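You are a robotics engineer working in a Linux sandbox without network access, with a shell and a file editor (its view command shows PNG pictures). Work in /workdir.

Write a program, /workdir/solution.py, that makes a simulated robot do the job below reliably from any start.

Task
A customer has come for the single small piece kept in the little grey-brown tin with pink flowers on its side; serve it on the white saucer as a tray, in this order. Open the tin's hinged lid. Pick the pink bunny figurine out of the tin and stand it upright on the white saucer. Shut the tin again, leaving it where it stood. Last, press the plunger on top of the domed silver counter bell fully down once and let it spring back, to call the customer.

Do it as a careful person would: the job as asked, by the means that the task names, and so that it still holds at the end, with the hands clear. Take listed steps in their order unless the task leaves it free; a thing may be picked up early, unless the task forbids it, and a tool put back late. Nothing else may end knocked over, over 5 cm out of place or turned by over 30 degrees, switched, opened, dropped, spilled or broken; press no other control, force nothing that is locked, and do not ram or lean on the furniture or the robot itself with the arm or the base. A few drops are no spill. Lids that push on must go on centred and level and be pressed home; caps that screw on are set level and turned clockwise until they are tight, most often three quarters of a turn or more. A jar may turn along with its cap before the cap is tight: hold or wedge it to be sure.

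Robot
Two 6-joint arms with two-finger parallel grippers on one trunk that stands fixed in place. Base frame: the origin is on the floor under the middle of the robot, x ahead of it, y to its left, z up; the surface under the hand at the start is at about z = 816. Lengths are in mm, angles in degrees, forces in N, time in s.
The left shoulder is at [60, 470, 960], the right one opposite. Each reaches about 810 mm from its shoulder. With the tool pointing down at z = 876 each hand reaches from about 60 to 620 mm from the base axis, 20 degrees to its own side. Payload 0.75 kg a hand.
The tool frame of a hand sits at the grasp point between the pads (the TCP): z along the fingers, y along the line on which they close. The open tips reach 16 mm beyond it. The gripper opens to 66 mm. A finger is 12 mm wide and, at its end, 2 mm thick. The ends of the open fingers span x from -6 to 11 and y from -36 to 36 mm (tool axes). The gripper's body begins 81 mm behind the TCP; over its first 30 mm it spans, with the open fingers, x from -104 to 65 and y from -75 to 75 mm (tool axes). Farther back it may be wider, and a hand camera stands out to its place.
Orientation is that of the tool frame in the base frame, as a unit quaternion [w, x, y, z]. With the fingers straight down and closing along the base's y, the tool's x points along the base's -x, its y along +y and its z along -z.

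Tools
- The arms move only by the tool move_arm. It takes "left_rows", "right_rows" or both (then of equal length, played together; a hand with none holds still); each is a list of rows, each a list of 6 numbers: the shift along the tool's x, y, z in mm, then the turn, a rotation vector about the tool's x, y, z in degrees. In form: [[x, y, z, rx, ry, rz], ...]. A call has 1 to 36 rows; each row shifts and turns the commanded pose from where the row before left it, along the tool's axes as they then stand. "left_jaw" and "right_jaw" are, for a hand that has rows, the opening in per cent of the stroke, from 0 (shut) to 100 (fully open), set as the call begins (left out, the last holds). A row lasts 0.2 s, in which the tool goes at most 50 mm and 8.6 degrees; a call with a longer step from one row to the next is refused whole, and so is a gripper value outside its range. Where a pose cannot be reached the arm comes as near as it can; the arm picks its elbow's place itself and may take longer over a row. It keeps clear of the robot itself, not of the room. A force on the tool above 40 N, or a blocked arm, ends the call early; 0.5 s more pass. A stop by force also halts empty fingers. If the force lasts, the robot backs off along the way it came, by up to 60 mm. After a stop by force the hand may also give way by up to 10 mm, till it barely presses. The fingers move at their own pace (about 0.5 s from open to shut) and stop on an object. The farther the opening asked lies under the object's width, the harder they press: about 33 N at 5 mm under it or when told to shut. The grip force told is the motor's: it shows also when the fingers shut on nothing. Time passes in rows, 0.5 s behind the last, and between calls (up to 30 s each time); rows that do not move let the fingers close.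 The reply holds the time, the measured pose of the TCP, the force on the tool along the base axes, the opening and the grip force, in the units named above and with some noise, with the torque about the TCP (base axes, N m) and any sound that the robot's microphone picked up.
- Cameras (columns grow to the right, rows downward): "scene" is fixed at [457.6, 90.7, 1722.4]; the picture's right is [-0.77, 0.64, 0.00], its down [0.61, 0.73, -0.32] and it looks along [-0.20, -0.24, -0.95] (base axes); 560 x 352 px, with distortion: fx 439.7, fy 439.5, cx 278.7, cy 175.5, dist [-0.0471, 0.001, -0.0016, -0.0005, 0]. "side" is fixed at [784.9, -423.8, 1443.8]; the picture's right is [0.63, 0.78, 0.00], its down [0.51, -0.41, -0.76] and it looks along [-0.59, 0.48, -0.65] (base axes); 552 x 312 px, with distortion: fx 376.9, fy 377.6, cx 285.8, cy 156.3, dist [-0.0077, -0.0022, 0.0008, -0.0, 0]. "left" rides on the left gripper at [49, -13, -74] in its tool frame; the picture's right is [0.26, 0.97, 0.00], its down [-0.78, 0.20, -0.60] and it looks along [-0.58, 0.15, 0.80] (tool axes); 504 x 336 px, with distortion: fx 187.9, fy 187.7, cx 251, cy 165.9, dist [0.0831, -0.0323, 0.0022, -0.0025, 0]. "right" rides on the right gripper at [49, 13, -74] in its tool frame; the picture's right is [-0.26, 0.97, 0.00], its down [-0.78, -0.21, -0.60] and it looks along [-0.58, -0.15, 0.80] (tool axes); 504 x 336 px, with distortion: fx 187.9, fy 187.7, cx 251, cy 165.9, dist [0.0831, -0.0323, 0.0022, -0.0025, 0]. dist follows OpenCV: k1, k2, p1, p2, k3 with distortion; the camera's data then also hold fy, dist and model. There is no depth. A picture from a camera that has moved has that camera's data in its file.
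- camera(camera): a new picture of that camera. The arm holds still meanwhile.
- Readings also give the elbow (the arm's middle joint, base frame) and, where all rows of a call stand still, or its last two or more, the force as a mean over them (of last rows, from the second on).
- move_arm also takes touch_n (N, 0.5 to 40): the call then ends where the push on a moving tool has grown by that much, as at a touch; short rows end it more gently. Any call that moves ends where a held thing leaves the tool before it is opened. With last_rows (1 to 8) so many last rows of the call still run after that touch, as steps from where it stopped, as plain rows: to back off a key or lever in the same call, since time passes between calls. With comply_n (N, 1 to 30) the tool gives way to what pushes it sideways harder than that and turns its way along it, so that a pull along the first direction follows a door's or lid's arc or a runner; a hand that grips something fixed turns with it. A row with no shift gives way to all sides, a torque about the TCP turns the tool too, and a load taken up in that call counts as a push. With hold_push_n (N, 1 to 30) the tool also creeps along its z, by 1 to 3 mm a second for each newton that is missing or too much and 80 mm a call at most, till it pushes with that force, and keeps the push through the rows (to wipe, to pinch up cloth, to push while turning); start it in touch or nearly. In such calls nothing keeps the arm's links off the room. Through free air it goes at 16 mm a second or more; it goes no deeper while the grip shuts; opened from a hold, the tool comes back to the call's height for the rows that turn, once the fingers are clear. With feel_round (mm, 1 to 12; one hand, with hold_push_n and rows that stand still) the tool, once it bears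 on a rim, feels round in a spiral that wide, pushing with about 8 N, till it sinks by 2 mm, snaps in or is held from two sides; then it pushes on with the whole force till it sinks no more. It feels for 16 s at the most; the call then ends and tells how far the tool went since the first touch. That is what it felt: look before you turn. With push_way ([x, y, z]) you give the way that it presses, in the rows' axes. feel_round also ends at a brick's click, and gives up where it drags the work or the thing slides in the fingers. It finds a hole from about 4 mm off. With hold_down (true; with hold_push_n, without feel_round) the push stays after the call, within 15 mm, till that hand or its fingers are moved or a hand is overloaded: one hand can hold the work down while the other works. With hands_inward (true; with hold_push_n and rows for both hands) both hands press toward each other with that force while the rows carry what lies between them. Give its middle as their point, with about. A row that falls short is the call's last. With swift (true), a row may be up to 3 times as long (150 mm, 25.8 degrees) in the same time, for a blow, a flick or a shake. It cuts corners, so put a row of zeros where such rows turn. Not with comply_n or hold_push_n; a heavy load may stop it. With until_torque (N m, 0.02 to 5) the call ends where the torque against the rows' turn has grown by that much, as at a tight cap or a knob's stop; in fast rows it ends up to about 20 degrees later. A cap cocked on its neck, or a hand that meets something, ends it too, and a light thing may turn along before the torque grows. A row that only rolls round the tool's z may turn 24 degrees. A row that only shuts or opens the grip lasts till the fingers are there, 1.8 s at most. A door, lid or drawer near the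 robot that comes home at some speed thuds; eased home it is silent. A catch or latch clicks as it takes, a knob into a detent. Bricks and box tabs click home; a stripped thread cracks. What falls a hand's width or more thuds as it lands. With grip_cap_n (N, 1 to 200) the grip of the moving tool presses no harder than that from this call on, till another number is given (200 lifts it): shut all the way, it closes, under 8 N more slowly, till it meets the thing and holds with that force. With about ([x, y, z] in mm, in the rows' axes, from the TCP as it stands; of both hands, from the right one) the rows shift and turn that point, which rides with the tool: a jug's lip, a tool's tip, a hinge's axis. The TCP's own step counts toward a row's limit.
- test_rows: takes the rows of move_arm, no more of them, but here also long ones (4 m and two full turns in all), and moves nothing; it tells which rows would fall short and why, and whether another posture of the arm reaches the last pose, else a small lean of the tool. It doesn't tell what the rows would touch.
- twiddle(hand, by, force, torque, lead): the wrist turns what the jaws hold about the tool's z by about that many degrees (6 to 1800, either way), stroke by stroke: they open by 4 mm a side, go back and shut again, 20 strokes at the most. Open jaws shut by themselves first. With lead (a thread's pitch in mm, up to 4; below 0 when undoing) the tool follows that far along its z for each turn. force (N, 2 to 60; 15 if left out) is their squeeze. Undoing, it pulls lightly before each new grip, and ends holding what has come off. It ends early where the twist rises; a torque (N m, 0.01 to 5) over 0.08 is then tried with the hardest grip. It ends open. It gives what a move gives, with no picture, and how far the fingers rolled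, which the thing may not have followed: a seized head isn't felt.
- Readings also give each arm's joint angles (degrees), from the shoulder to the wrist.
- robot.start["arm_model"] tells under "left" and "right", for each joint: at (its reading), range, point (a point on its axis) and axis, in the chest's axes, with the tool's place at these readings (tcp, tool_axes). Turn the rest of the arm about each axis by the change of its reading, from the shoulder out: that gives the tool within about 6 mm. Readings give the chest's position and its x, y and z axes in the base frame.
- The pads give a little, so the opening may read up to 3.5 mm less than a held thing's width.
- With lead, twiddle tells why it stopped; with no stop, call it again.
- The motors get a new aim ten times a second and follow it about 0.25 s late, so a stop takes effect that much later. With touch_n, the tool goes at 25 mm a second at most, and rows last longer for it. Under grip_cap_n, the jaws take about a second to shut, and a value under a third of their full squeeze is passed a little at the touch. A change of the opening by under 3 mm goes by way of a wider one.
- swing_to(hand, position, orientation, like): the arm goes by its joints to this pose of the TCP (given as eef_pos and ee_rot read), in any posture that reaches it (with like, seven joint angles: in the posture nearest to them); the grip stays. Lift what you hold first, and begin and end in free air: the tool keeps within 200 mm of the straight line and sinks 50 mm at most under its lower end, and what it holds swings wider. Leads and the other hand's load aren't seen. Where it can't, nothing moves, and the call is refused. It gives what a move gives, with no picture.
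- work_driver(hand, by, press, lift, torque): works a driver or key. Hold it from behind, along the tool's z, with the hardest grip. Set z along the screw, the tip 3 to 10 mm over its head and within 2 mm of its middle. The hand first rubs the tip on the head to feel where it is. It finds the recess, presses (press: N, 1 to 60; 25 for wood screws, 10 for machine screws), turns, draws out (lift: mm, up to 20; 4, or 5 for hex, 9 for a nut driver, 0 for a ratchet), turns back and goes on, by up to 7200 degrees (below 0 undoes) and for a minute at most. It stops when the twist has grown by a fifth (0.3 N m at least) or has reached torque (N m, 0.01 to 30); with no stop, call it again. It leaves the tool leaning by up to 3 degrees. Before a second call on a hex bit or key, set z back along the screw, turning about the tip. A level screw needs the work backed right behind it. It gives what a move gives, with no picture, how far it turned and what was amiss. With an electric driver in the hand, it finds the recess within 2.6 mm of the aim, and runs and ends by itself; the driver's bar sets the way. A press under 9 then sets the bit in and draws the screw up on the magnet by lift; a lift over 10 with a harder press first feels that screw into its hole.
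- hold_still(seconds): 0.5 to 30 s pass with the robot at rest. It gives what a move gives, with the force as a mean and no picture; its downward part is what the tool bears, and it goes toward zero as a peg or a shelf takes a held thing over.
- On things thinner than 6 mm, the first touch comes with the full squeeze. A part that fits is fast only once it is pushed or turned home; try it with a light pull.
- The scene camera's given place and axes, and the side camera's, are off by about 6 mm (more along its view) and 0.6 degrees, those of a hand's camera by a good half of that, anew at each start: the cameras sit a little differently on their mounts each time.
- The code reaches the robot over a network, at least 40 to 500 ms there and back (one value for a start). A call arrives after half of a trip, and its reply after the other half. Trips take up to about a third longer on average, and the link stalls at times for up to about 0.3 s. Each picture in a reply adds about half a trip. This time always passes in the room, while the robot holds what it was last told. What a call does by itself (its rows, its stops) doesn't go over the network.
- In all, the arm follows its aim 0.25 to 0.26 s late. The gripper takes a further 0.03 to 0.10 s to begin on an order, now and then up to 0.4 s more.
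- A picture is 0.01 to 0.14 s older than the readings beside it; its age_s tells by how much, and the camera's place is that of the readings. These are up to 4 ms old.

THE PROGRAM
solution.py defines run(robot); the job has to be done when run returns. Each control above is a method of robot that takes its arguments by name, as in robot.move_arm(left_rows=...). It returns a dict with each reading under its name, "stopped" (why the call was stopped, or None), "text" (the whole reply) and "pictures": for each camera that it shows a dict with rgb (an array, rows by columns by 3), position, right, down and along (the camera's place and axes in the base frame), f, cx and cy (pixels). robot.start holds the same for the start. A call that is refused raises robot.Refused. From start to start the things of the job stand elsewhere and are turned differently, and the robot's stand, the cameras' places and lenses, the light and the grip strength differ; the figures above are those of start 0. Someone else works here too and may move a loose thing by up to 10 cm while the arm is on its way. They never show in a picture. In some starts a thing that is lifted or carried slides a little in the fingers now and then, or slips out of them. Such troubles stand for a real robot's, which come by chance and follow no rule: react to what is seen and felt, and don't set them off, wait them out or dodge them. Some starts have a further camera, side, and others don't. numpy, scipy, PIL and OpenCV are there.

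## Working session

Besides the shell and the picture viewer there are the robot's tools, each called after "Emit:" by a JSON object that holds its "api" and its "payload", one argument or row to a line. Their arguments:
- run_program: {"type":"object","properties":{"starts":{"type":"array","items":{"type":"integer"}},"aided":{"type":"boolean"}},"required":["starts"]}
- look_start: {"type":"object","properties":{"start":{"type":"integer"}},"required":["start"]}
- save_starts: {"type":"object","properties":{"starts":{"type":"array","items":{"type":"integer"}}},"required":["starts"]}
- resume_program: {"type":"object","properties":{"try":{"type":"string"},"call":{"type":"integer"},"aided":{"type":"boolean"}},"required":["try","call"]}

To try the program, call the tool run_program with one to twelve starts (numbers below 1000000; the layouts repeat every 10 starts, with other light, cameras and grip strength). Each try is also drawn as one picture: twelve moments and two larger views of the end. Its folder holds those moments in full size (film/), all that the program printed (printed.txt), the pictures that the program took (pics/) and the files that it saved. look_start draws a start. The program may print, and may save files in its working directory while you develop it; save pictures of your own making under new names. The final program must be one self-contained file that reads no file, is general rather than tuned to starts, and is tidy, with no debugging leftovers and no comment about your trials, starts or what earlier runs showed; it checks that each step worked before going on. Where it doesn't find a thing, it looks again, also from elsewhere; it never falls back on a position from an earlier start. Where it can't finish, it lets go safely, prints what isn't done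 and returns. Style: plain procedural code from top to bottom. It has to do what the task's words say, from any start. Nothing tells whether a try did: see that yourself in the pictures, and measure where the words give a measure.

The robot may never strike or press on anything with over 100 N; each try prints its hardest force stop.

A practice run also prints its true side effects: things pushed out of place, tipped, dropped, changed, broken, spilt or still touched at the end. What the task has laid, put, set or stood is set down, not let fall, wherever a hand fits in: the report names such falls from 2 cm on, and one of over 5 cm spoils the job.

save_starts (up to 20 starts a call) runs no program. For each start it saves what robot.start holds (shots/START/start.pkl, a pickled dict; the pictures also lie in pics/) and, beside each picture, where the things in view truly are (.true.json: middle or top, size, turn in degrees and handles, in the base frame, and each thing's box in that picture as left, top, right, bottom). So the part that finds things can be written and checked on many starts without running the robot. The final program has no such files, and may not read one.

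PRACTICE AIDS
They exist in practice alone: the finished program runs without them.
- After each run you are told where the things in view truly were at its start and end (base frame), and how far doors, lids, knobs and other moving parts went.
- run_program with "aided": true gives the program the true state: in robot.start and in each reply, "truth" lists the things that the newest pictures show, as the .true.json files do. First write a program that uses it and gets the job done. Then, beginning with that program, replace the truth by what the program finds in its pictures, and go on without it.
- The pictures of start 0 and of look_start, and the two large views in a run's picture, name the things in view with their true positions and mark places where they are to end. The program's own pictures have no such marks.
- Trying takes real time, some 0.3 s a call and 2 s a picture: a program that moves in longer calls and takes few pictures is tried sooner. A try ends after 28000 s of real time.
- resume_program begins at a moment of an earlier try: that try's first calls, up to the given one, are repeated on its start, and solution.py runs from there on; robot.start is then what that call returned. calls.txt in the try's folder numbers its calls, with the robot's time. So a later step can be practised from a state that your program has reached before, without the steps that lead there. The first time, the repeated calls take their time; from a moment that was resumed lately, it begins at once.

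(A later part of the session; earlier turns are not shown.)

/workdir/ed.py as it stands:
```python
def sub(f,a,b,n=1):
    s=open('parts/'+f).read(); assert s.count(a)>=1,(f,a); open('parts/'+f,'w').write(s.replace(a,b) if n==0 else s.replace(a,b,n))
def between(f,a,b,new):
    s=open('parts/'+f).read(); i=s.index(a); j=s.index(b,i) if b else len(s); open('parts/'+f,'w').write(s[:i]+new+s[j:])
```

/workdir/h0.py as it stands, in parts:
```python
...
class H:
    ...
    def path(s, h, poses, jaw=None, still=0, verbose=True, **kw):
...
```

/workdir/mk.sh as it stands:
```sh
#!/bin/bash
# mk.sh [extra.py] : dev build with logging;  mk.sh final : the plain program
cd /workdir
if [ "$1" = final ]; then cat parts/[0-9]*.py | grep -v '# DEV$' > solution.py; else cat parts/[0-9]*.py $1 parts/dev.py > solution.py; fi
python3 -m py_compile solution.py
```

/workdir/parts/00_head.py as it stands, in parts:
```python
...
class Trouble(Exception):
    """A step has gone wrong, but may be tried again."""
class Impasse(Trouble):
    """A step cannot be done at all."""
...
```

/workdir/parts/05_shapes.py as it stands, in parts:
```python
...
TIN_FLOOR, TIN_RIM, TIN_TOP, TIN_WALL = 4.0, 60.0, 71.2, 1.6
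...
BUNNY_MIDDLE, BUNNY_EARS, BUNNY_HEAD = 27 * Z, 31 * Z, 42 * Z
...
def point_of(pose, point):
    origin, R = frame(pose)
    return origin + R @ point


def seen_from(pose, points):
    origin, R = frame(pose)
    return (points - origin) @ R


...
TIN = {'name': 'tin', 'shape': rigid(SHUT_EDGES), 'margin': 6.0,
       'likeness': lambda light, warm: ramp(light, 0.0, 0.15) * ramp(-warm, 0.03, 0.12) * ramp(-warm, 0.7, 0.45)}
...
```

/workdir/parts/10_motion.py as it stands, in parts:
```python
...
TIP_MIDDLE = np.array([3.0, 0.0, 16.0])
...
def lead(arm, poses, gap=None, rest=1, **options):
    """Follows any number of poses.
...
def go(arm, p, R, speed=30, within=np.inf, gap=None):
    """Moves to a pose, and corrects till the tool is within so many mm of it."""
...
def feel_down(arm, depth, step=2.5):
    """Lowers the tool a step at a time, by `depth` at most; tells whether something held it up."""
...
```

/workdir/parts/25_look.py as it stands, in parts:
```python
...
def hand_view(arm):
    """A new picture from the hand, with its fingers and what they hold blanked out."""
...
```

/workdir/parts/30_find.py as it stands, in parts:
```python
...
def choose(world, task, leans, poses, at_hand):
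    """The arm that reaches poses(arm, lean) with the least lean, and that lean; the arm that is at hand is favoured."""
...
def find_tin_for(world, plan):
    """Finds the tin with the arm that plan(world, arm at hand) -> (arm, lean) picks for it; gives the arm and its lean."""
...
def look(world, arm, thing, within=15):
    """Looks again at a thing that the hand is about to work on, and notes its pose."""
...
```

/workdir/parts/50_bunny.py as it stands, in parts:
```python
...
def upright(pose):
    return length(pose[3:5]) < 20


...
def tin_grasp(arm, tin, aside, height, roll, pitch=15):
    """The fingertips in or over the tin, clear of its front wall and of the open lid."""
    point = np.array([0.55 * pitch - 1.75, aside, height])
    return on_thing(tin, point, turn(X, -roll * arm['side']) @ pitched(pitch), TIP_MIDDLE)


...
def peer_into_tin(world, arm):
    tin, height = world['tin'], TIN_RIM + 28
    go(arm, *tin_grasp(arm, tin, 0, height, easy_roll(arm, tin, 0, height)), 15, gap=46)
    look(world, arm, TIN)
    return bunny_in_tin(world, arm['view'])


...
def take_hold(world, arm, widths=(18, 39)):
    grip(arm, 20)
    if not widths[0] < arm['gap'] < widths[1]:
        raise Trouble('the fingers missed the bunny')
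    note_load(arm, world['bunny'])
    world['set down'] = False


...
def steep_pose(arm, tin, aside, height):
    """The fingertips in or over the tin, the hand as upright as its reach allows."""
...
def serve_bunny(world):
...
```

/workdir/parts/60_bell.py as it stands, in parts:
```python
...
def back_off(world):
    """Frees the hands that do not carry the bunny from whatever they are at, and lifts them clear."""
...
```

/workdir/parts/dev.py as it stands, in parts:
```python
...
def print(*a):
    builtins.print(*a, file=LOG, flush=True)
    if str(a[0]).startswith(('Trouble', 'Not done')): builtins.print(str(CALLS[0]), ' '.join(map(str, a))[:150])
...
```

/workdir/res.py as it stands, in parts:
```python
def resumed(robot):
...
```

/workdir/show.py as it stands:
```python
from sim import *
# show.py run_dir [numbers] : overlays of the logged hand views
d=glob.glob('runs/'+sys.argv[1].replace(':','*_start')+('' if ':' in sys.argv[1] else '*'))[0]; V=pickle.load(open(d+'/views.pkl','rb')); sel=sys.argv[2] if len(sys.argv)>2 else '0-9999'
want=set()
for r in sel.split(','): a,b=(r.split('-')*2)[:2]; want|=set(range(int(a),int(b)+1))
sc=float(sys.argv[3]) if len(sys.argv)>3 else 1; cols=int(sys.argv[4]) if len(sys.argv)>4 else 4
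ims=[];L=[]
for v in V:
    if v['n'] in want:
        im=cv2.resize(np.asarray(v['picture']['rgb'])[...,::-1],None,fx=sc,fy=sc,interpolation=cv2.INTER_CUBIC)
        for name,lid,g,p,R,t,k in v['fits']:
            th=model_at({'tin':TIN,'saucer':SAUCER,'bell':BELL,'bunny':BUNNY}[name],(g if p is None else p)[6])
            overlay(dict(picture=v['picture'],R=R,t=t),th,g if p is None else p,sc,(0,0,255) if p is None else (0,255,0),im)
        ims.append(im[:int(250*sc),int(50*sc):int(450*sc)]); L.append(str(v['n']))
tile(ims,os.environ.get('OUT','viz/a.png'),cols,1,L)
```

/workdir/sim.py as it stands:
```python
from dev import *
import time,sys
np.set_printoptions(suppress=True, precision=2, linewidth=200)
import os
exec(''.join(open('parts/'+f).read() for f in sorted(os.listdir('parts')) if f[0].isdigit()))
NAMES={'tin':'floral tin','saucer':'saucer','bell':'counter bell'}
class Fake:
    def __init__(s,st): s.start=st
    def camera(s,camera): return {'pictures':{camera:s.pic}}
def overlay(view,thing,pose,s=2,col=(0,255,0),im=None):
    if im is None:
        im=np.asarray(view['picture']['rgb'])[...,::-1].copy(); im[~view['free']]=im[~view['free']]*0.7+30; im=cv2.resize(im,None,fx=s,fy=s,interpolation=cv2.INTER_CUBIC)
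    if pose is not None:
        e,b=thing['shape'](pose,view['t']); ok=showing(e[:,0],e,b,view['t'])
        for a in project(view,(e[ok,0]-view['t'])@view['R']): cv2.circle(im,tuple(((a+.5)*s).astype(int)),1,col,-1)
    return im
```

```bash
cd /workdir && grep -v "miss \[\|seen" runs/041_start10/log.txt | sed 's/ saucer.*//' | cut -c1-150 | awk '/PIC|Trouble|in tin|held|gap (4[7-9]|5[0-9]|[0-9]\.).* [12][0-9]\.[0-9] /' | sed -n 1,125p
```

```text
1 PIC left lid 98.5 tin None bunny None
2 PIC right lid 98.5 tin None bunny None
3 PIC scene lid 98.5 tin None bunny 421,-54,847/-92.0/0
4 PIC scene lid 98.5 tin None bunny 421,-54,847/-92.0/0
6 PIC right lid 98.5 tin 421,-52,846/-91.0/0 bunny 421,-54,847/-92.0/0
8 PIC right lid 98.5 tin 421,-52,846/-91.0/0 bunny 421,-54,847/-92.0/0
   bunny in tin [423.5 -51.7 820.3   0.2  -0.2  -1.7   0. ] support 0.94
10 PIC right lid 98.5 tin 421,-52,846/-91.0/0 bunny 421,-54,847/-92.0/0
   bunny in tin [422.9 -52.  820.2   0.2  -0.2  -1.6   0. ] support 0.91
13 PIC right lid 98.5 tin 421,-52,846/-91.0/0 bunny 421,-54,847/-92.0/0
15 PIC right lid 98.5 tin 421,-52,846/-91.0/0 bunny 421,-54,847/-92.0/0
17 PIC right lid 98.6 tin 421,-52,846/-90.0/0 bunny 421,-55,847/-92.0/0
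18 r t174 25 [423.3 -51.2 930.1] F [6. 9. 4.] gap 0.0 17.2 stopped in row 23 (right hand): the held thing left the tool; the commanded pose is now the
Trouble: the bunny slipped out of the fingers.
26 PIC right lid 98.6 tin 419,-50,846/-91.0/0 bunny 416,-63,832/-163.0/83
28 PIC right lid 98.6 tin 419,-50,846/-91.0/0 bunny 416,-63,832/-163.0/83
   bunny in tin [416.9 -66.7 820.2   0.1   0.2  43.3   0. ] support 0.53
   lying in tin [  1.1 -12.9  16.9] [-0.1  1.   0. ] support 0.98
30 PIC right lid 98.6 tin 419,-50,846/-91.0/0 bunny 416,-63,832/-163.0/83
   bunny in tin [419.4 -77.8 820.1   1.9  -1.3  42.9   0. ] support 0.47
   lying in tin [  0.8 -13.   17.5] [-0.  1.  0.] support 0.98
32 PIC right lid 98.6 tin 419,-50,846/-91.0/0 bunny 416,-63,832/-163.0/83
43 PIC right lid 98.7 tin 419,-50,846/-91.0/0 bunny 415,-63,832/-166.0/85
49 PIC right lid 98.9 tin 419,-53,846/-90.0/0 bunny 417,-75,832/-164.0/86
52 PIC right lid 98.9 tin 419,-53,846/-90.0/0 bunny 417,-75,832/-164.0/86
   bunny in tin [409.8 -77.3 819.6   0.6  -2.  -46.5   0. ] support 0.68
   lying in tin [  1.1 -21.3  19.1] [-0.1  1.   0.1] support 0.91
54 PIC right lid 98.9 tin 419,-53,846/-90.0/0 bunny 417,-75,832/-164.0/86
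64 PIC right lid 99.0 tin 419,-54,846/-90.0/0 bunny 417,-75,832/-176.0/99
72 PIC right lid 99.1 tin 419,-57,846/-90.0/0 bunny 417,-79,832/-175.0/98
75 PIC right lid 99.1 tin 419,-57,846/-90.0/0 bunny 417,-79,832/-175.0/98
   bunny in tin [412.6 -80.2 819.6  -0.2  -1.1 -37.1   0. ] support 0.63
   lying in tin [  2.6 -22.   17.8] [-0.1  1.   0. ] support 0.91
77 PIC right lid 99.1 tin 419,-57,846/-90.0/0 bunny 417,-79,832/-175.0/98
85 PIC right lid 99.2 tin 420,-57,846/-90.0/0 bunny 417,-78,832/-175.0/99
93 PIC right lid 99.2 tin 419,-59,846/-90.0/0 bunny 417,-81,832/-174.0/99
96 PIC right lid 99.2 tin 419,-59,846/-90.0/0 bunny 417,-81,832/-174.0/99
   bunny in tin [417.  -84.5 819.9   0.2   0.1  44.9   0. ] support 0.62
   lying in tin [  3.5 -22.9  16.1] [-0.1  1.  -0. ] support 0.91
98 PIC right lid 99.2 tin 419,-59,846/-90.0/0 bunny 417,-81,832/-174.0/99
110 PIC right lid 99.3 tin 419,-59,846/-90.0/0 bunny 417,-81,832/-174.0/99
118 PIC right lid 99.8 tin 418,-62,846/-90.0/0 bunny 416,-83,832/-173.0/98
122 PIC right lid 99.8 tin 418,-62,846/-90.0/0 bunny 416,-83,832/-173.0/98
129 PIC right lid 100.0 tin 415,-60,846/-90.0/0 bunny 412,-79,832/-159.0/82
130 r t361 4 [421.7 -60.5 863.8] F [-1. -1. 10.] gap 0.0 16.5  
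Trouble: the fingers missed the bunny.
138 PIC right lid 100.0 tin 415,-54,846/-89.0/0 bunny 412,-54,832/-156.0/83
140 PIC right lid 100.0 tin 415,-54,846/-89.0/0 bunny 412,-54,832/-156.0/83
   bunny in tin [408.8 -58.8 819.8   0.1  -0.7 -24.5   0. ] support 0.54
   lying in tin [ 2.5 -1.1 14.6] [-0.  1. -0.] support 0.93
142 PIC right lid 100.0 tin 415,-54,846/-89.0/0 bunny 412,-54,832/-156.0/83
   bunny in tin [409.  -58.8 819.9  -0.2  -0.8 -21.7   0. ] support 0.58
   lying in tin [-4.3 -3.6 19.4] [-0.1  1.   0.1] support 0.93
144 PIC right lid 100.0 tin 415,-54,846/-89.0/0 bunny 412,-54,832/-156.0/83
155 PIC right lid 100.0 tin 415,-54,846/-89.0/0 bunny 412,-54,832/-156.0/82
158 PIC right lid 100.0 tin 415,-55,846/-89.0/0 bunny 412,-51,832/-156.0/83
161 PIC right lid 100.0 tin 416,-56,846/-89.0/0 bunny 412,-51,832/-156.0/83
   bunny in tin [410.1 -55.8 820.    0.4  -0.3 -19.4   0. ] support 0.67
   lying in tin [ 0.7  4.2 16.6] [-0.1  1.  -0. ] support 0.98
163 PIC right lid 100.0 tin 416,-56,846/-89.0/0 bunny 412,-51,832/-156.0/83
175 PIC right lid 100.0 tin 416,-56,846/-89.0/0 bunny 412,-51,832/-164.0/89
179 PIC right lid 100.0 tin 416,-55,846/-89.0/0 bunny 414,-61,832/-174.0/99
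182 PIC right lid 100.0 tin 415,-55,846/-89.0/0 bunny 413,-62,832/-173.0/98
   bunny in tin [411.7 -66.8 819.9  -0.4  -0.4 -26.7   0. ] support 0.61
   lying in tin [ 3.1 -8.  16.4] [-0.1  1.   0. ] support 0.85
184 PIC right lid 100.0 tin 415,-55,846/-89.0/0 bunny 413,-62,832/-173.0/98
192 PIC right lid 100.0 tin 416,-55,846/-89.0/0 bunny 414,-61,832/-173.0/98
197 PIC right lid 100.0 tin 418,-56,846/-89.0/0 bunny 416,-56,832/-175.0/99
200 PIC right lid 100.0 tin 417,-57,846/-88.0/0 bunny 416,-57,832/-174.0/98
   bunny in tin [409.  -62.4 819.3  -0.6  -2.2  22.3   0. ] support 0.77
   lying in tin [ 5.  -1.7 13.9] [-0.1  1.  -0.1] support 0.97
202 PIC right lid 100.0 tin 417,-57,846/-88.0/0 bunny 416,-57,832/-174.0/98
211 PIC right lid 100.0 tin 416,-57,846/-88.0/0 bunny 415,-57,832/-174.0/99
212 r t502 4 [419.8 -56.2 852.4] F [-3. -6.  9.] gap 51.6 20.5  
213 PIC right lid 100.0 tin 415,-56,846/-88.0/0 bunny 414,-55,832/-174.0/99
214 r t505 12 [418.8 -57.1 868.3] F [0. 0. 1.] gap 0.1 16.1 stopped in row 9 (right hand): the held thing left the tool; the commanded pose is now the
Trouble: the bunny slipped out of the fingers.
222 PIC right lid 99.1 tin 413,-53,846/-84.0/0 bunny 412,-42,832/-161.0/83
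224 PIC right lid 99.1 tin 413,-53,846/-84.0/0 bunny 412,-42,832/-161.0/83
   bunny in tin [404.7 -48.1 819.8   0.1  -1.8  22.8   0. ] support 0.69
   lying in tin [ 4.5 10.2 16.4] [-0.1  1.   0. ] support 0.97
226 PIC right lid 99.1 tin 413,-53,846/-84.0/0 bunny 412,-42,832/-161.0/83
   bunny in tin [407.8 -48.5 819.7   0.4  -1.1  34.8   0. ] support 0.61
   lying in tin [ 2.1 11.4 20.6] [-0.2  1.   0.2] support 0.92
228 PIC right lid 99.1 tin 413,-53,846/-84.0/0 bunny 412,-42,832/-161.0/83
237 PIC right lid 99.2 tin 414,-53,846/-84.0/0 bunny 412,-40,832/-169.0/89
242 PIC right lid 99.5 tin 412,-47,846/-83.0/0 bunny 411,-36,832/-161.0/83
245 PIC right lid 99.5 tin 412,-47,846/-83.0/0 bunny 411,-36,832/-161.0/83
   bunny in tin [409.5 -43.7 820.    0.9  -0.5 -19.8   0. ] support 0.59
   lying in tin [ 3.6 10.7 17.8] [-0.1  1.   0.1] support 0.89
249 PIC right lid 99.5 tin 412,-47,846/-83.0/0 bunny 411,-36,832/-161.0/83
258 PIC right lid 99.5 tin 412,-47,846/-83.0/0 bunny 412,-35,832/-164.0/85
263 PIC right lid 99.6 tin 413,-45,846/-83.0/0 bunny 412,-34,832/-162.0/83
266 PIC right lid 99.7 tin 413,-45,846/-83.0/0 bunny 412,-34,832/-163.0/83
   bunny in tin [410.1 -42.6 819.9   0.4  -0.8 -25.5   0. ] support 0.60
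   lying in tin [ 2.9 10.2 19.7] [-0.1  1.   0.1] support 0.96
268 PIC right lid 99.7 tin 413,-45,846/-83.0/0 bunny 412,-34,832/-163.0/83
277 PIC right lid 99.8 tin 413,-45,846/-84.0/0 bunny 412,-33,832/-171.0/89
282 PIC right lid 100.0 tin 412,-40,846/-83.0/0 bunny 412,-32,832/-163.0/83
285 PIC right lid 100.0 tin 412,-40,846/-82.0/0 bunny 412,-33,832/-163.0/83
   bunny in tin [405.2 -40.5 819.6   0.   -1.3  28.5   0. ] support 0.64
   lying in tin [ 3.   6.9 19.9] [-0.1  1.   0.1] support 0.95
288 PIC right lid 100.0 tin 412,-40,846/-82.0/0 bunny 412,-33,832/-163.0/83
300 PIC right lid 100.0 tin 412,-41,846/-82.0/0 bunny 412,-33,832/-168.0/87
304 PIC right lid 100.0 tin 412,-39,846/-82.0/0 bunny 413,-37,832/-164.0/83
307 PIC right lid 100.0 tin 412,-39,846/-82.0/0 bunny 410,-39,832/-158.0/83
313 PIC right lid 100.0 tin 412,-39,846/-82.0/0 bunny 410,-39,832/-158.0/83
314 r t672 4 [414.3 -38.4 854.1] F [-1. -0.  7.] gap 53.6 20.7  
315 PIC right lid 100.0 tin 411,-39,846/-82.0/0 bunny 408,-38,832/-161.0/84
316 r t676 11 [412.8 -40.5 867.6] F [-1. -2. -7.] gap 53.6 20.5  
317 r t678 21 [413.5 -40.  882.8] F [2. 2. 3.] gap 2.0 0.1 stopped in row 8 (right hand): the held thing left the tool; the commanded pose is now the 
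Trouble: the bunny slipped out of the fingers.
325 PIC right lid 100.0 tin 407,-40,846/-81.0/0 bunny 403,-38,832/-178.0/98
327 PIC right lid 100.0 tin 407,-40,846/-81.0/0 bunny 403,-38,832/-178.0/98
   bunny in tin [405.  -43.8 820.   -0.2  -0.7 -21.1   0. ] support 0.61
   lying in tin [ 1.8  1.8 15.6] [-0.2  1.  -0. ] support 0.98
329 PIC right lid 100.0 tin 407,-40,846/-81.0/0 bunny 403,-38,832/-178.0/98
   bunny in tin [407.7 -45.3 820.    0.7  -0.2  55.4   0. ] support 0.50
   lying in tin [ 2.   1.4 15. ] [-0.2  1.  -0. ] support 0.96
331 PIC right lid 100.0 tin 407,-40,846/-81.0/0 bunny 403,-38,832/-178.0/98
337 PIC right lid 100.0 tin 406,-40,846/-82.0/0 bunny 403,-38,832/-178.0/98
Trouble: the fingers missed the bunny.
346 PIC right lid 99.8 tin 406,-40,846/-82.0/0 bunny 403,-39,832/-154.0/83
348 PIC right lid 99.8 tin 406,-40,846/-82.0/0 bunny 403,-39,832/-154.0/83
   bunny in tin [403.5 -46.  820.    1.   -0.8  34.    0. ] support 0.55
```

```bash
cd /workdir && grep -v "miss \[\|seen" runs/041_start10/log.txt | sed 's/ saucer.*//' | cut -c1-150 | sed -n '/^31 r/,/^73 r/p' | grep -v "in tin"; python3 show.py 041:10 30,32,43,49,54,64,72,202,211,213,313,315 1 4
```

```text
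31 r t202 11 [421.4 -26.3 906.5] F [-16. -22.  -3.] gap 65.6 0.1  
32 PIC right lid 98.6 tin 419,-50,846/-91.0/0 bunny 416,-63,832/-163.0/83
33 r t205 11 [421.7 -27.5 876.1] F [3. 4. 6.] gap 65.6 0.0  
34 r t207 3 [421.8 -27.7 873.3] F [1. 4. 6.] gap 65.6 0.1  
35 r t208 3 [421.9 -28.9 868.7] F [-5. -7.  2.] gap 65.6 0.1  
36 r t210 3 [422.5 -27.5 868.3] F [10. 14. -4.] gap 65.6 0.0  
37 r t211 3 [421.8 -26.5 867. ] F [18. 24. -2.] gap 65.6 0.0  
38 r t212 3 [422.8 -28.6 865.1] F [ -9. -12.   2.] gap 65.6 0.0  
39 r t214 3 [423.  -27.4 864.6] F [1. 3. 5.] gap 65.6 0.0  
40 r t215 3 [420.7 -26.9 864.4] F [-2. -3.  5.] gap 65.6 0.0  
41 r t216 3 [421.4 -25.9 864.1] F [-6. -5.  7.] gap 65.7 0.2  
42 r t218 3 [422.7 -26.9 864. ] F [ 5.  7. 10.] gap 65.7 0.7  
43 PIC right lid 98.7 tin 419,-50,846/-91.0/0 bunny 415,-63,832/-166.0/85
44 r t219 3 [423.  -28.8 864.2] F [15. 21.  2.] gap 61.6 0.1  
45 r t221 3 [422.3 -27.1 862.3] F [-12. -17.   3.] gap 58.7 0.0  
46 r t222 3 [422.5 -26.9 862.2] F [-13. -20.   2.] gap 56.0 0.1  
47 r t223 3 [423.4 -24.6 860.2] F [-14. -20.   1.] gap 52.2 0.6  
48 r t225 3 [422.4 -21.1 865.9] F [10. 13. -3.] gap 49.3 0.1  
49 PIC right lid 98.9 tin 419,-53,846/-90.0/0 bunny 417,-75,832/-164.0/86
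50 r t229 14 [419.9 -21.9 906.4] F [ 1. -1. -8.] gap 49.3 0.0  
51 r t232 7 [423.7 -50.6 922.6] F [14. 20. -0.] gap 46.1 0.0  
52 PIC right lid 98.9 tin 419,-53,846/-90.0/0 bunny 417,-75,832/-164.0/86
53 r t238 10 [421.8 -30.3 906.3] F [-16. -20.  -3.] gap 66.2 0.2  
54 PIC right lid 98.9 tin 419,-53,846/-90.0/0 bunny 417,-75,832/-164.0/86
55 r t241 11 [421.1 -30.4 876.4] F [0. 1. 5.] gap 66.2 0.1  
56 r t243 3 [421.6 -30.  874.7] F [1. 3. 6.] gap 66.2 0.0  
57 r t244 3 [420.4 -31.2 870.3] F [16. 23. -2.] gap 66.2 0.0  
58 r t245 3 [422.  -31.1 869.1] F [0. 0. 5.] gap 66.2 0.1  
59 r t247 3 [421.9 -30.5 867.4] F [3. 3. 4.] gap 66.2 0.1  
60 r t248 3 [419.5 -29.3 863.8] F [-15. -18.   0.] gap 66.1 0.2  
61 r t250 3 [420.9 -29.4 861.5] F [6. 6. 6.] gap 66.1 0.0  
62 r t251 3 [421.3 -29.7 861. ] F [6. 9. 8.] gap 66.1 0.1  
63 r t252 3 [421.4 -29.9 860.7] F [ 4.  7. 10.] gap 65.8 0.1  
64 PIC right lid 99.0 tin 419,-54,846/-90.0/0 bunny 417,-75,832/-176.0/99
65 r t254 3 [422.2 -32.  860.6] F [ 9. 14. -4.] gap 61.6 0.3  
66 r t256 3 [422.5 -31.9 859.3] F [-14. -19.   1.] gap 58.5 0.1  
67 r t257 3 [422.2 -29.8 857.5] F [-14. -20.  -1.] gap 55.0 0.0  
68 r t258 3 [421.  -25.7 860.1] F [-14. -20.  -1.] gap 51.8 0.1  
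69 r t260 3 [421.8 -25.1 860. ] F [-11. -16.   1.] gap 47.6 0.0  
70 r t261 3 [421.4 -23.6 860.4] F [-13. -21.  -1.] gap 44.7 0.1  
71 r t262 3 [421.4 -22.  859. ] F [-14. -20.  -1.] gap 40.7 0.0  
72 PIC right lid 99.1 tin 419,-57,846/-90.0/0 bunny 417,-79,832/-175.0/98
73 r t267 16 [423.  -19.1 913.3] F [ 6.  7. -5.] gap 40.7 0.1  
```

View /workdir/viz/a.png

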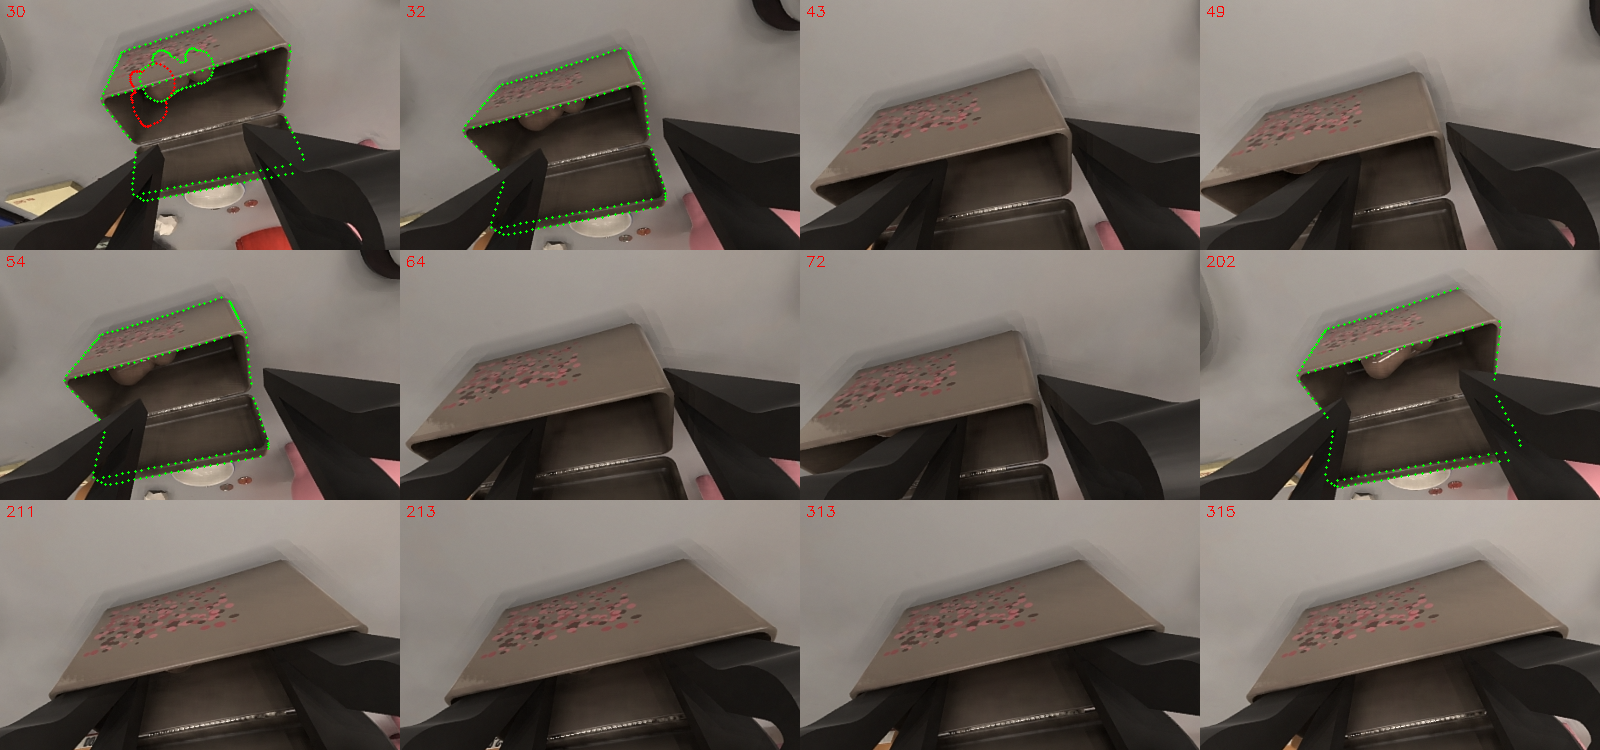

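```bash
cd /workdir && cat > /tmp/e.py <<'EOF'
import sys; sys.path.insert(0,'/workdir')
from ed import *
f='50_bunny.py'
between(f,'def slide_to_middle','def finger_points','''def sweep_pose(arm, tin, end, aside, height, roll):
    """The shut fingers slanting toward one end of the tin, so that they get down behind what lies there."""
    return tin_grasp(arm, tin, end * aside, height, -end * arm['side'] * roll, 12)


def push_to_middle(world, arm, end):
    """Pushes the lying bunny from this end of the tin to its middle."""
    def plan(world, at_hand):
        return choose(world, 'behind the bunny', range(18, 36, 2),
                      lambda arm, roll: [sweep_pose(arm, world['tin'], end, 44, TIN_RIM + 12, roll)], at_hand)

    other, roll = plan(world, arm)
    arm, roll = (arm, roll) if other is arm else find_tin_for(world, plan)
    go(arm, *sweep_pose(arm, world['tin'], end, 36, TIN_RIM + 12, roll), 10, within=2, gap=0)
    tin = look(world, arm, TIN, 8)
    go(arm, *sweep_pose(arm, tin, end, 45, 32, roll), 5, within=2)
    feel_down(arm, 10)
    hand_view(arm)  # DEV
    height = seen_from(tin, arm['p'] + arm['R'] @ TIP_MIDDLE)[2]
    print('height', height)  # DEV
    lead(arm, [sweep_pose(arm, tin, end, aside, height + 1, roll) for aside in np.linspace(44, 30, 10)])
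    hand_view(arm)  # DEV
    go(arm, *sweep_pose(arm, tin, end, 36, TIN_RIM + 12, roll), 6)


def pick_by_ends(world, arm, _):
    bunny = peer_into_tin(world, arm)
    if bunny is None or upright(bunny):
        raise Trouble('the bunny does not lie in the tin')
    middle = seen_from(world['tin'], point_of(bunny, BUNNY_MIDDLE))
    if abs(middle[1]) > 5:
        push_to_middle(world, arm, np.sign(middle[1]))
        raise Trouble('pushed')
    go(arm, *steep_pose(arm, world['tin'], 0, TIN_RIM + 8), 6, within=1.5, gap=63)
    tin = look(world, arm, TIN, 5)
    world['bunny'] = bunny + np.r_[point_of(tin, middle) - point_of(bunny, BUNNY_MIDDLE), 0, 0, 0, 0]
    go(arm, *steep_pose(arm, tin, 0, 30), 5, within=1.5)
    for gap in (63, 59.5, 56):
        lead(arm, [], gap, 2)
        feel_down(arm, 8)
        print('height', seen_from(tin, arm['p'] + arm['R'] @ TIP_MIDDLE), arm['gap'])  # DEV
        hand_view(arm)  # DEV
    take_hold(world, arm, (47, 59))
    hand_view(arm)  # DEV
    go(arm, *steep_pose(arm, tin, 0, 40), 3)
    hand_view(arm)  # DEV
    go(arm, *steep_pose(arm, tin, 0, TIN_RIM + 36), 5)
    hand_view(arm)  # DEV


''')
EOF
python3 /tmp/e.py && cat > ex11.py <<'EOF'

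def set_down(world, arm, spot):
    raise Impasse('lifted out')
def run(robot):
    world = resumed(robot)
    world['rung'] = False; world['bunny'] = None
    for _ in range(4):
        try: serve_bunny(world)
        except Impasse as e: print('Trouble', e); break
        except Trouble as e: print('Trouble', e); back_off(world)
EOF
cat > lg3.sh <<'EOF'
#!/bin/bash
grep -v "miss \[\|seen\|bunny in tin" runs/$1*_start$2/log.txt | sed 's/ saucer.*//; s/PIC //; s/lid [0-9.]* //' | cut -c1-130 | awk '/ tin |Trouble|height|held|gap (4[7-9]|5[0-9]|[0-9]\.).* [12][0-9]\.[0-9] /' | uniq -f2 | sed -n ${3:-1},${4:-70}p
EOF
chmod +x lg3.sh; python3 mkres.py 037 3 50 && ./mk.sh "res.py ex11.py" && echo ok
```

```text
ok
```

Emit:
{"api": "resume_program", "payload": {
  "try": "037_start3",
  "call": 55,
  "aided": true
}}

```text
start 3: the program ran to its end; ended at 354 s after 99 calls; force stops 0; side effects: pink bunny tipped; pink bunny was dropped, not set down; picture: runs/042_start3/film.png
truly, at the start (base frame, mm): floral tin lid middle [420.0, 0.0, 884.0], turned to -0.0 degrees (shut 0.0, open 100.0); saucer middle [367.0, -286.0, 826.0], turned 123.0 degrees; bell plunger middle [380.0, 170.0, 873.0], slid to -0.0 (shut 0.0, open 6.0); floral tin middle [419.0, 0.0, 846.0], turned -90.0 degrees; rubber price stamp middle [540.0, -140.0, 855.0], turned -90.0 degrees; counter bell middle [380.0, 170.0, 839.0], turned -90.0 degrees; pad of price tickets middle [555.0, -250.0, 821.0], turned -90.0 degrees; dip dish middle [580.0, -20.0, 831.0], turned -90.0 degrees; ink pad middle [544.0, -395.0, 823.0], turned -90.0 degrees; tag drawer middle [397.0, 92.0, 706.0], slid to 0.0 (shut 0.0, open 340.0); ball of wrapping paper middle [680.0, -134.0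, 830.0]; piggy bank middle [618.0, 154.0, 874.0], turned -70.0 degrees; coin middle [672.0, -35.0, 817.0], turned 50.0 degrees; ink pad lid middle [616.0, -395.0, 819.0], turned to 180.0 degrees (shut 0.0, open 180.0)
truly, at the end (base frame, mm): floral tin lid middle [429.0, -46.0, 894.0], turned to 100.0 degrees (shut 0.0, open 100.0); pink bunny figurine middle [400.0, -30.0, 834.0], turned 2.0 degrees; saucer middle [367.0, -286.0, 826.0], turned 123.0 degrees; bell plunger middle [380.0, 170.0, 873.0], slid to -0.0 (shut 0.0, open 6.0); floral tin middle [399.0, -42.0, 846.0], turned -97.0 degrees; counter bell middle [380.0, 170.0, 839.0], turned -90.0 degrees; rubber price stamp middle [540.0, -140.0, 855.0], turned -90.0 degrees; dip dish middle [580.0, -20.0, 831.0], turned -90.0 degrees; tag drawer middle [397.0, 92.0, 706.0], slid to 0.0 (shut 0.0, open 340.0); piggy bank middle [618.0, 154.0, 874.0], turned -70.0 degrees; coin middle [672.0, -35.0, 817.0], turned 50.0 degrees; pad of price tickets middle [555.0, -250.0, 821.0], turned -90.0 degrees; coin middle [685.0, 30.0, 817.0], turned -90.0 degrees; coin middle [700.0, -5.0, 817.0], turned -20.0 degrees; ball of wrapping paper middle [680.0, -134.0, 830.0]; ink pad middle [544.0, -395.0, 823.0], turned -90.0 degrees
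truly, parts that move: floral tin lid turns from 0 (shut) to 100 (open) degrees: -0 at the start, -0 to 100 on the way, 100 at the end; bell plunger slides from 0 (shut) to 6 (open) mm: -0 at the start, -0 to -0 on the way, -0 at the end; tag drawer slides from 0 (shut) to 340 (open) mm: 0 at the start, 0 to 0 on the way, 0 at the end; ink pad lid turns from 0 (shut) to 180 (open) degrees: 180 at the start, 180 to 180 on the way, 180 at the end; cloth drawer slides from 0 (shut) to 340 (open) mm: 0 at the start, 0 to 0 on the way, 0 at the end
21 Trouble pushed
46 Trouble pushed
69 Trouble pushed
93 Trouble pushed
```

```bash
cd /workdir && ./lg3.sh 042 3
```

```text
1 left tin 420,4,846/-95.0/0 bunny 421,17,834/4.0/95
   lying in tin [ 0.9 12.4 17.9] [-0.1  1.   0.1] support 0.91
11 right tin 420,4,846/-95.0/0 bunny 421,17,834/4.0/95
   lying in tin [ 2.5 12.5 16.5] [0. 1. 0.] support 0.89
12 r t184 12 [427.9  25.7 900.6] F [-5. -6.  3.] gap 0.0 25.2  
13 r t185 3 [431.   28.3 903.9] F [-17. -22.  -4.] gap 0.0 25.3  
14 right tin 420,4,846/-95.0/0 bunny 421,17,834/4.0/95
15 r t190 15 [430.4  36.8 863.8] F [2. 0. 6.] gap 0.0 25.5  
16 r t191 3 [430.1  36.6 861. ] F [2. 2. 4.] gap 0.0 25.7  
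17 r t192 3 [430.7  37.1 859.6] F [10. 13. 10.] gap 0.0 25.5  
18 right tin 418,5,846/-95.0/0 bunny 419,18,834/4.0/95
height 28.380302998070686
19 r t196 11 [428.9  21.7 860.4] F [17. 24. -2.] gap 0.0 25.2  
20 right tin 417,2,846/-95.0/0 bunny 418,14,834/4.0/95
21 r t200 13 [429.2  27.4 903.2] F [ 2.  2. -8.] gap 0.0 25.1  
Trouble pushed
29 right tin 417,2,846/-95.0/0 bunny 418,14,834/4.0/95
   lying in tin [ 2.6 12.3 16.4] [0.1 1.  0. ] support 0.92
33 right tin 417,2,846/-95.0/0 bunny 418,14,834/4.0/95
   lying in tin [ 4.7 11.5 13.7] [ 0.2  1.  -0.1] support 0.87
34 r t228 14 [427.2  25.2 901.6] F [2. 4. 5.] gap 0.0 25.4  
35 r t230 3 [426.1  24.3 906.4] F [18. 24.  0.] gap 0.0 25.7  
36 r t231 3 [428.5  24.8 904.6] F [-2. -3.  2.] gap 0.0 26.0  
37 r t232 3 [426.3  23.2 904.2] F [17. 21. -1.] gap 0.0 25.8  
38 right tin 417,2,846/-95.0/0 bunny 418,14,834/4.0/95
39 r t237 15 [427.3  33.7 863.2] F [-14. -21.   1.] gap 0.0 26.1  
40 r t238 3 [427.4  34.8 859.7] F [6. 7. 6.] gap 0.0 25.8  
41 r t240 3 [427.1  34.1 859.3] F [6. 4. 8.] gap 0.0 25.6  
42 r t241 3 [427.7  34.4 859. ] F [11. 14. 11.] gap 0.0 25.9  
43 right tin 415,2,846/-95.0/1 bunny 417,15,834/4.0/95
height 27.999363929741335
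44 r t245 11 [422.9  19.9 858.8] F [16. 23. -2.] gap 0.0 26.2  
45 right tin 410,-12,846/-95.0/1 bunny 412,1,834/3.0/95
46 r t248 13 [426.7  21.6 899.3] F [-3. -3. -9.] gap 0.0 25.6  
Trouble pushed
54 right tin 410,-15,846/-96.0/0 bunny 411,-2,834/3.0/95
   lying in tin [ 0.6 12.4 18.1] [-0.  -1.   0.1] support 0.88
58 right tin 410,-15,846/-96.0/0 bunny 411,-2,834/3.0/95
   lying in tin [ 1.2 12.6 15.8] [ 0.   1.  -0.1] support 0.91
59 r t277 19 [421.4   7.3 903.9] F [17. 23.  0.] gap 0.2 26.1  
60 right tin 410,-15,846/-96.0/0 bunny 411,-2,834/3.0/95
61 r t282 15 [420.8  16.6 863.4] F [4. 4. 6.] gap 0.2 25.7  
62 r t283 3 [421.   16.8 862.9] F [4. 3. 6.] gap 0.2 25.1  
63 r t285 3 [419.4  16.8 859.6] F [-5. -6.  6.] gap 0.2 25.4  
64 r t286 3 [421.3  17.2 859.2] F [-5. -8.  7.] gap 0.2 25.8  
65 r t288 3 [422.6  18.2 859.2] F [ 9. 10. 12.] gap 0.2 25.4  
66 right tin 409,-13,846/-95.0/0 bunny 410,0,834/4.0/95
height 28.186081622979234
67 r t291 11 [417.6   3.5 859.3] F [14. 21. -1.] gap 0.2 25.8  
68 right tin 404,-27,846/-96.0/0 bunny 405,-14,834/3.0/95
69 r t295 13 [417.5   6.1 897.7] F [ -1.  -2. -10.] gap 0.2 25.8  
Trouble pushed
77 right tin 404,-28,846/-96.0/0 bunny 406,-15,834/3.0/95
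   lying in tin [ 1.7 12.5 17.5] [0. 1. 0.] support 0.87
81 right tin 404,-28,846/-96.0/0 bunny 406,-15,834/3.0/95
   lying in tin [ 1.2 12.5 18.1] [0.  1.  0.1] support 0.90
82 r t325 19 [416.8  -6.  903. ] F [15. 21. -1.] gap 0.0 25.5  
83 r t326 3 [415.8  -5.6 903.4] F [16. 21. -1.] gap 0.0 25.8  
84 right tin 404,-28,846/-96.0/0 bunny 406,-15,834/3.0/95
85 r t331 15 [415.3   3.9 863.6] F [-4. -6.  4.] gap 0.0 25.5  
86 r t332 3 [415.5   4.7 863. ] F [2. 1. 6.] gap 0.0 25.8  
87 r t334 3 [415.1   4.4 859.5] F [0. 1. 5.] gap 0.0 26.3  
88 r t335 3 [415.2   4.4 859.4] F [ 1. -0.  7.] gap 0.0 26.1  
89 r t336 3 [416.    4.8 859.1] F [ 3.  2. 10.] gap 0.0 25.3  
90 right tin 403,-27,846/-96.0/1 bunny 404,-15,834/3.0/95
height 28.366557419289215
91 r t340 11 [412.6 -10.1 859.2] F [13. 19.  0.] gap 0.0 24.8  
92 right tin 399,-42,846/-97.0/1 bunny 400,-29,834/2.0/95
93 r t344 13 [414.2  -5.7 898. ] F [-2. -4. -8.] gap 0.0 25.3  
Trouble pushed
```

```bash
cd /workdir && ls && ls old parts && diff -rq old/parts5 parts; wc -l old/parts5/*.py; cat mk.sh
```

```text
__pycache__
an1.pkl
an1.py
an2.py
an3.py
an4.py
best.pkl
bunfit.py
bunny.npy
bunny2.npy
cands.pkl
col.py
cr.py
dev.py
dq.pkl
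drop.py
drop2.py
drop3.py
ds.py
ds2.py
ds3.py
ds4.py
ds5.py
ds6.py
ds7.py
e1.py
e2.py
e3.py
ed.py
ex1.py
ex10.py
ex11.py
ex2.py
ex3.py
ex4.py
ex5.py
ex6.py
ex7.py
ex8.py
ex9.py
fing.pkl
fing.py
fing2.py
fing3.pkl
fing3.py
h0.py
kin_test.py
lg.sh
lg2.sh
lg3.sh
mk.sh
mkres.py
mont.py
nosaucer.py
o.txt
o1.txt
o2.txt
off.pkl
old
parts
pics
play.py
play2.py
res.py
rp.py
runs
shapefit.py
shift.py
shots
show.py
sim.py
sm.py
solution.py
st.py
start0
summ.py
sv.py
tile.py
tl1.py
tp1.py
ts1.py
ts2.py
tv1.py
tv2.py
tv3.py
tv4.py
tv5.py
ty.py
viz
z1.py
z10.py
z11.py
z2.py
z3.py
z4.py
z5.py
z6.py
z7.py
z8.py
z9.py
old:
parts1
parts2
parts3
parts4
parts5

parts:
00_head.py
05_shapes.py
10_motion.py
20_vision.py
25_look.py
30_find.py
40_lid.py
50_bunny.py
60_bell.py
dev.py
Files old/parts5/50_bunny.py and parts/50_bunny.py differ
   42 old/parts5/00_head.py
  159 old/parts5/05_shapes.py
  211 old/parts5/10_motion.py
  122 old/parts5/20_vision.py
  103 old/parts5/25_look.py
  157 old/parts5/30_find.py
  103 old/parts5/40_lid.py
  424 old/parts5/50_bunny.py
   96 old/parts5/60_bell.py
   46 old/parts5/dev.py
 1463 total
#!/bin/bash
# mk.sh [extra.py] : dev build with logging;  mk.sh final : the plain program
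cd /workdir
if [ "$1" = final ]; then cat parts/[0-9]*.py | grep -v '# DEV$' > solution.py; else cat parts/[0-9]*.py $1 parts/dev.py > solution.py; fi
python3 -m py_compile solution.py
```

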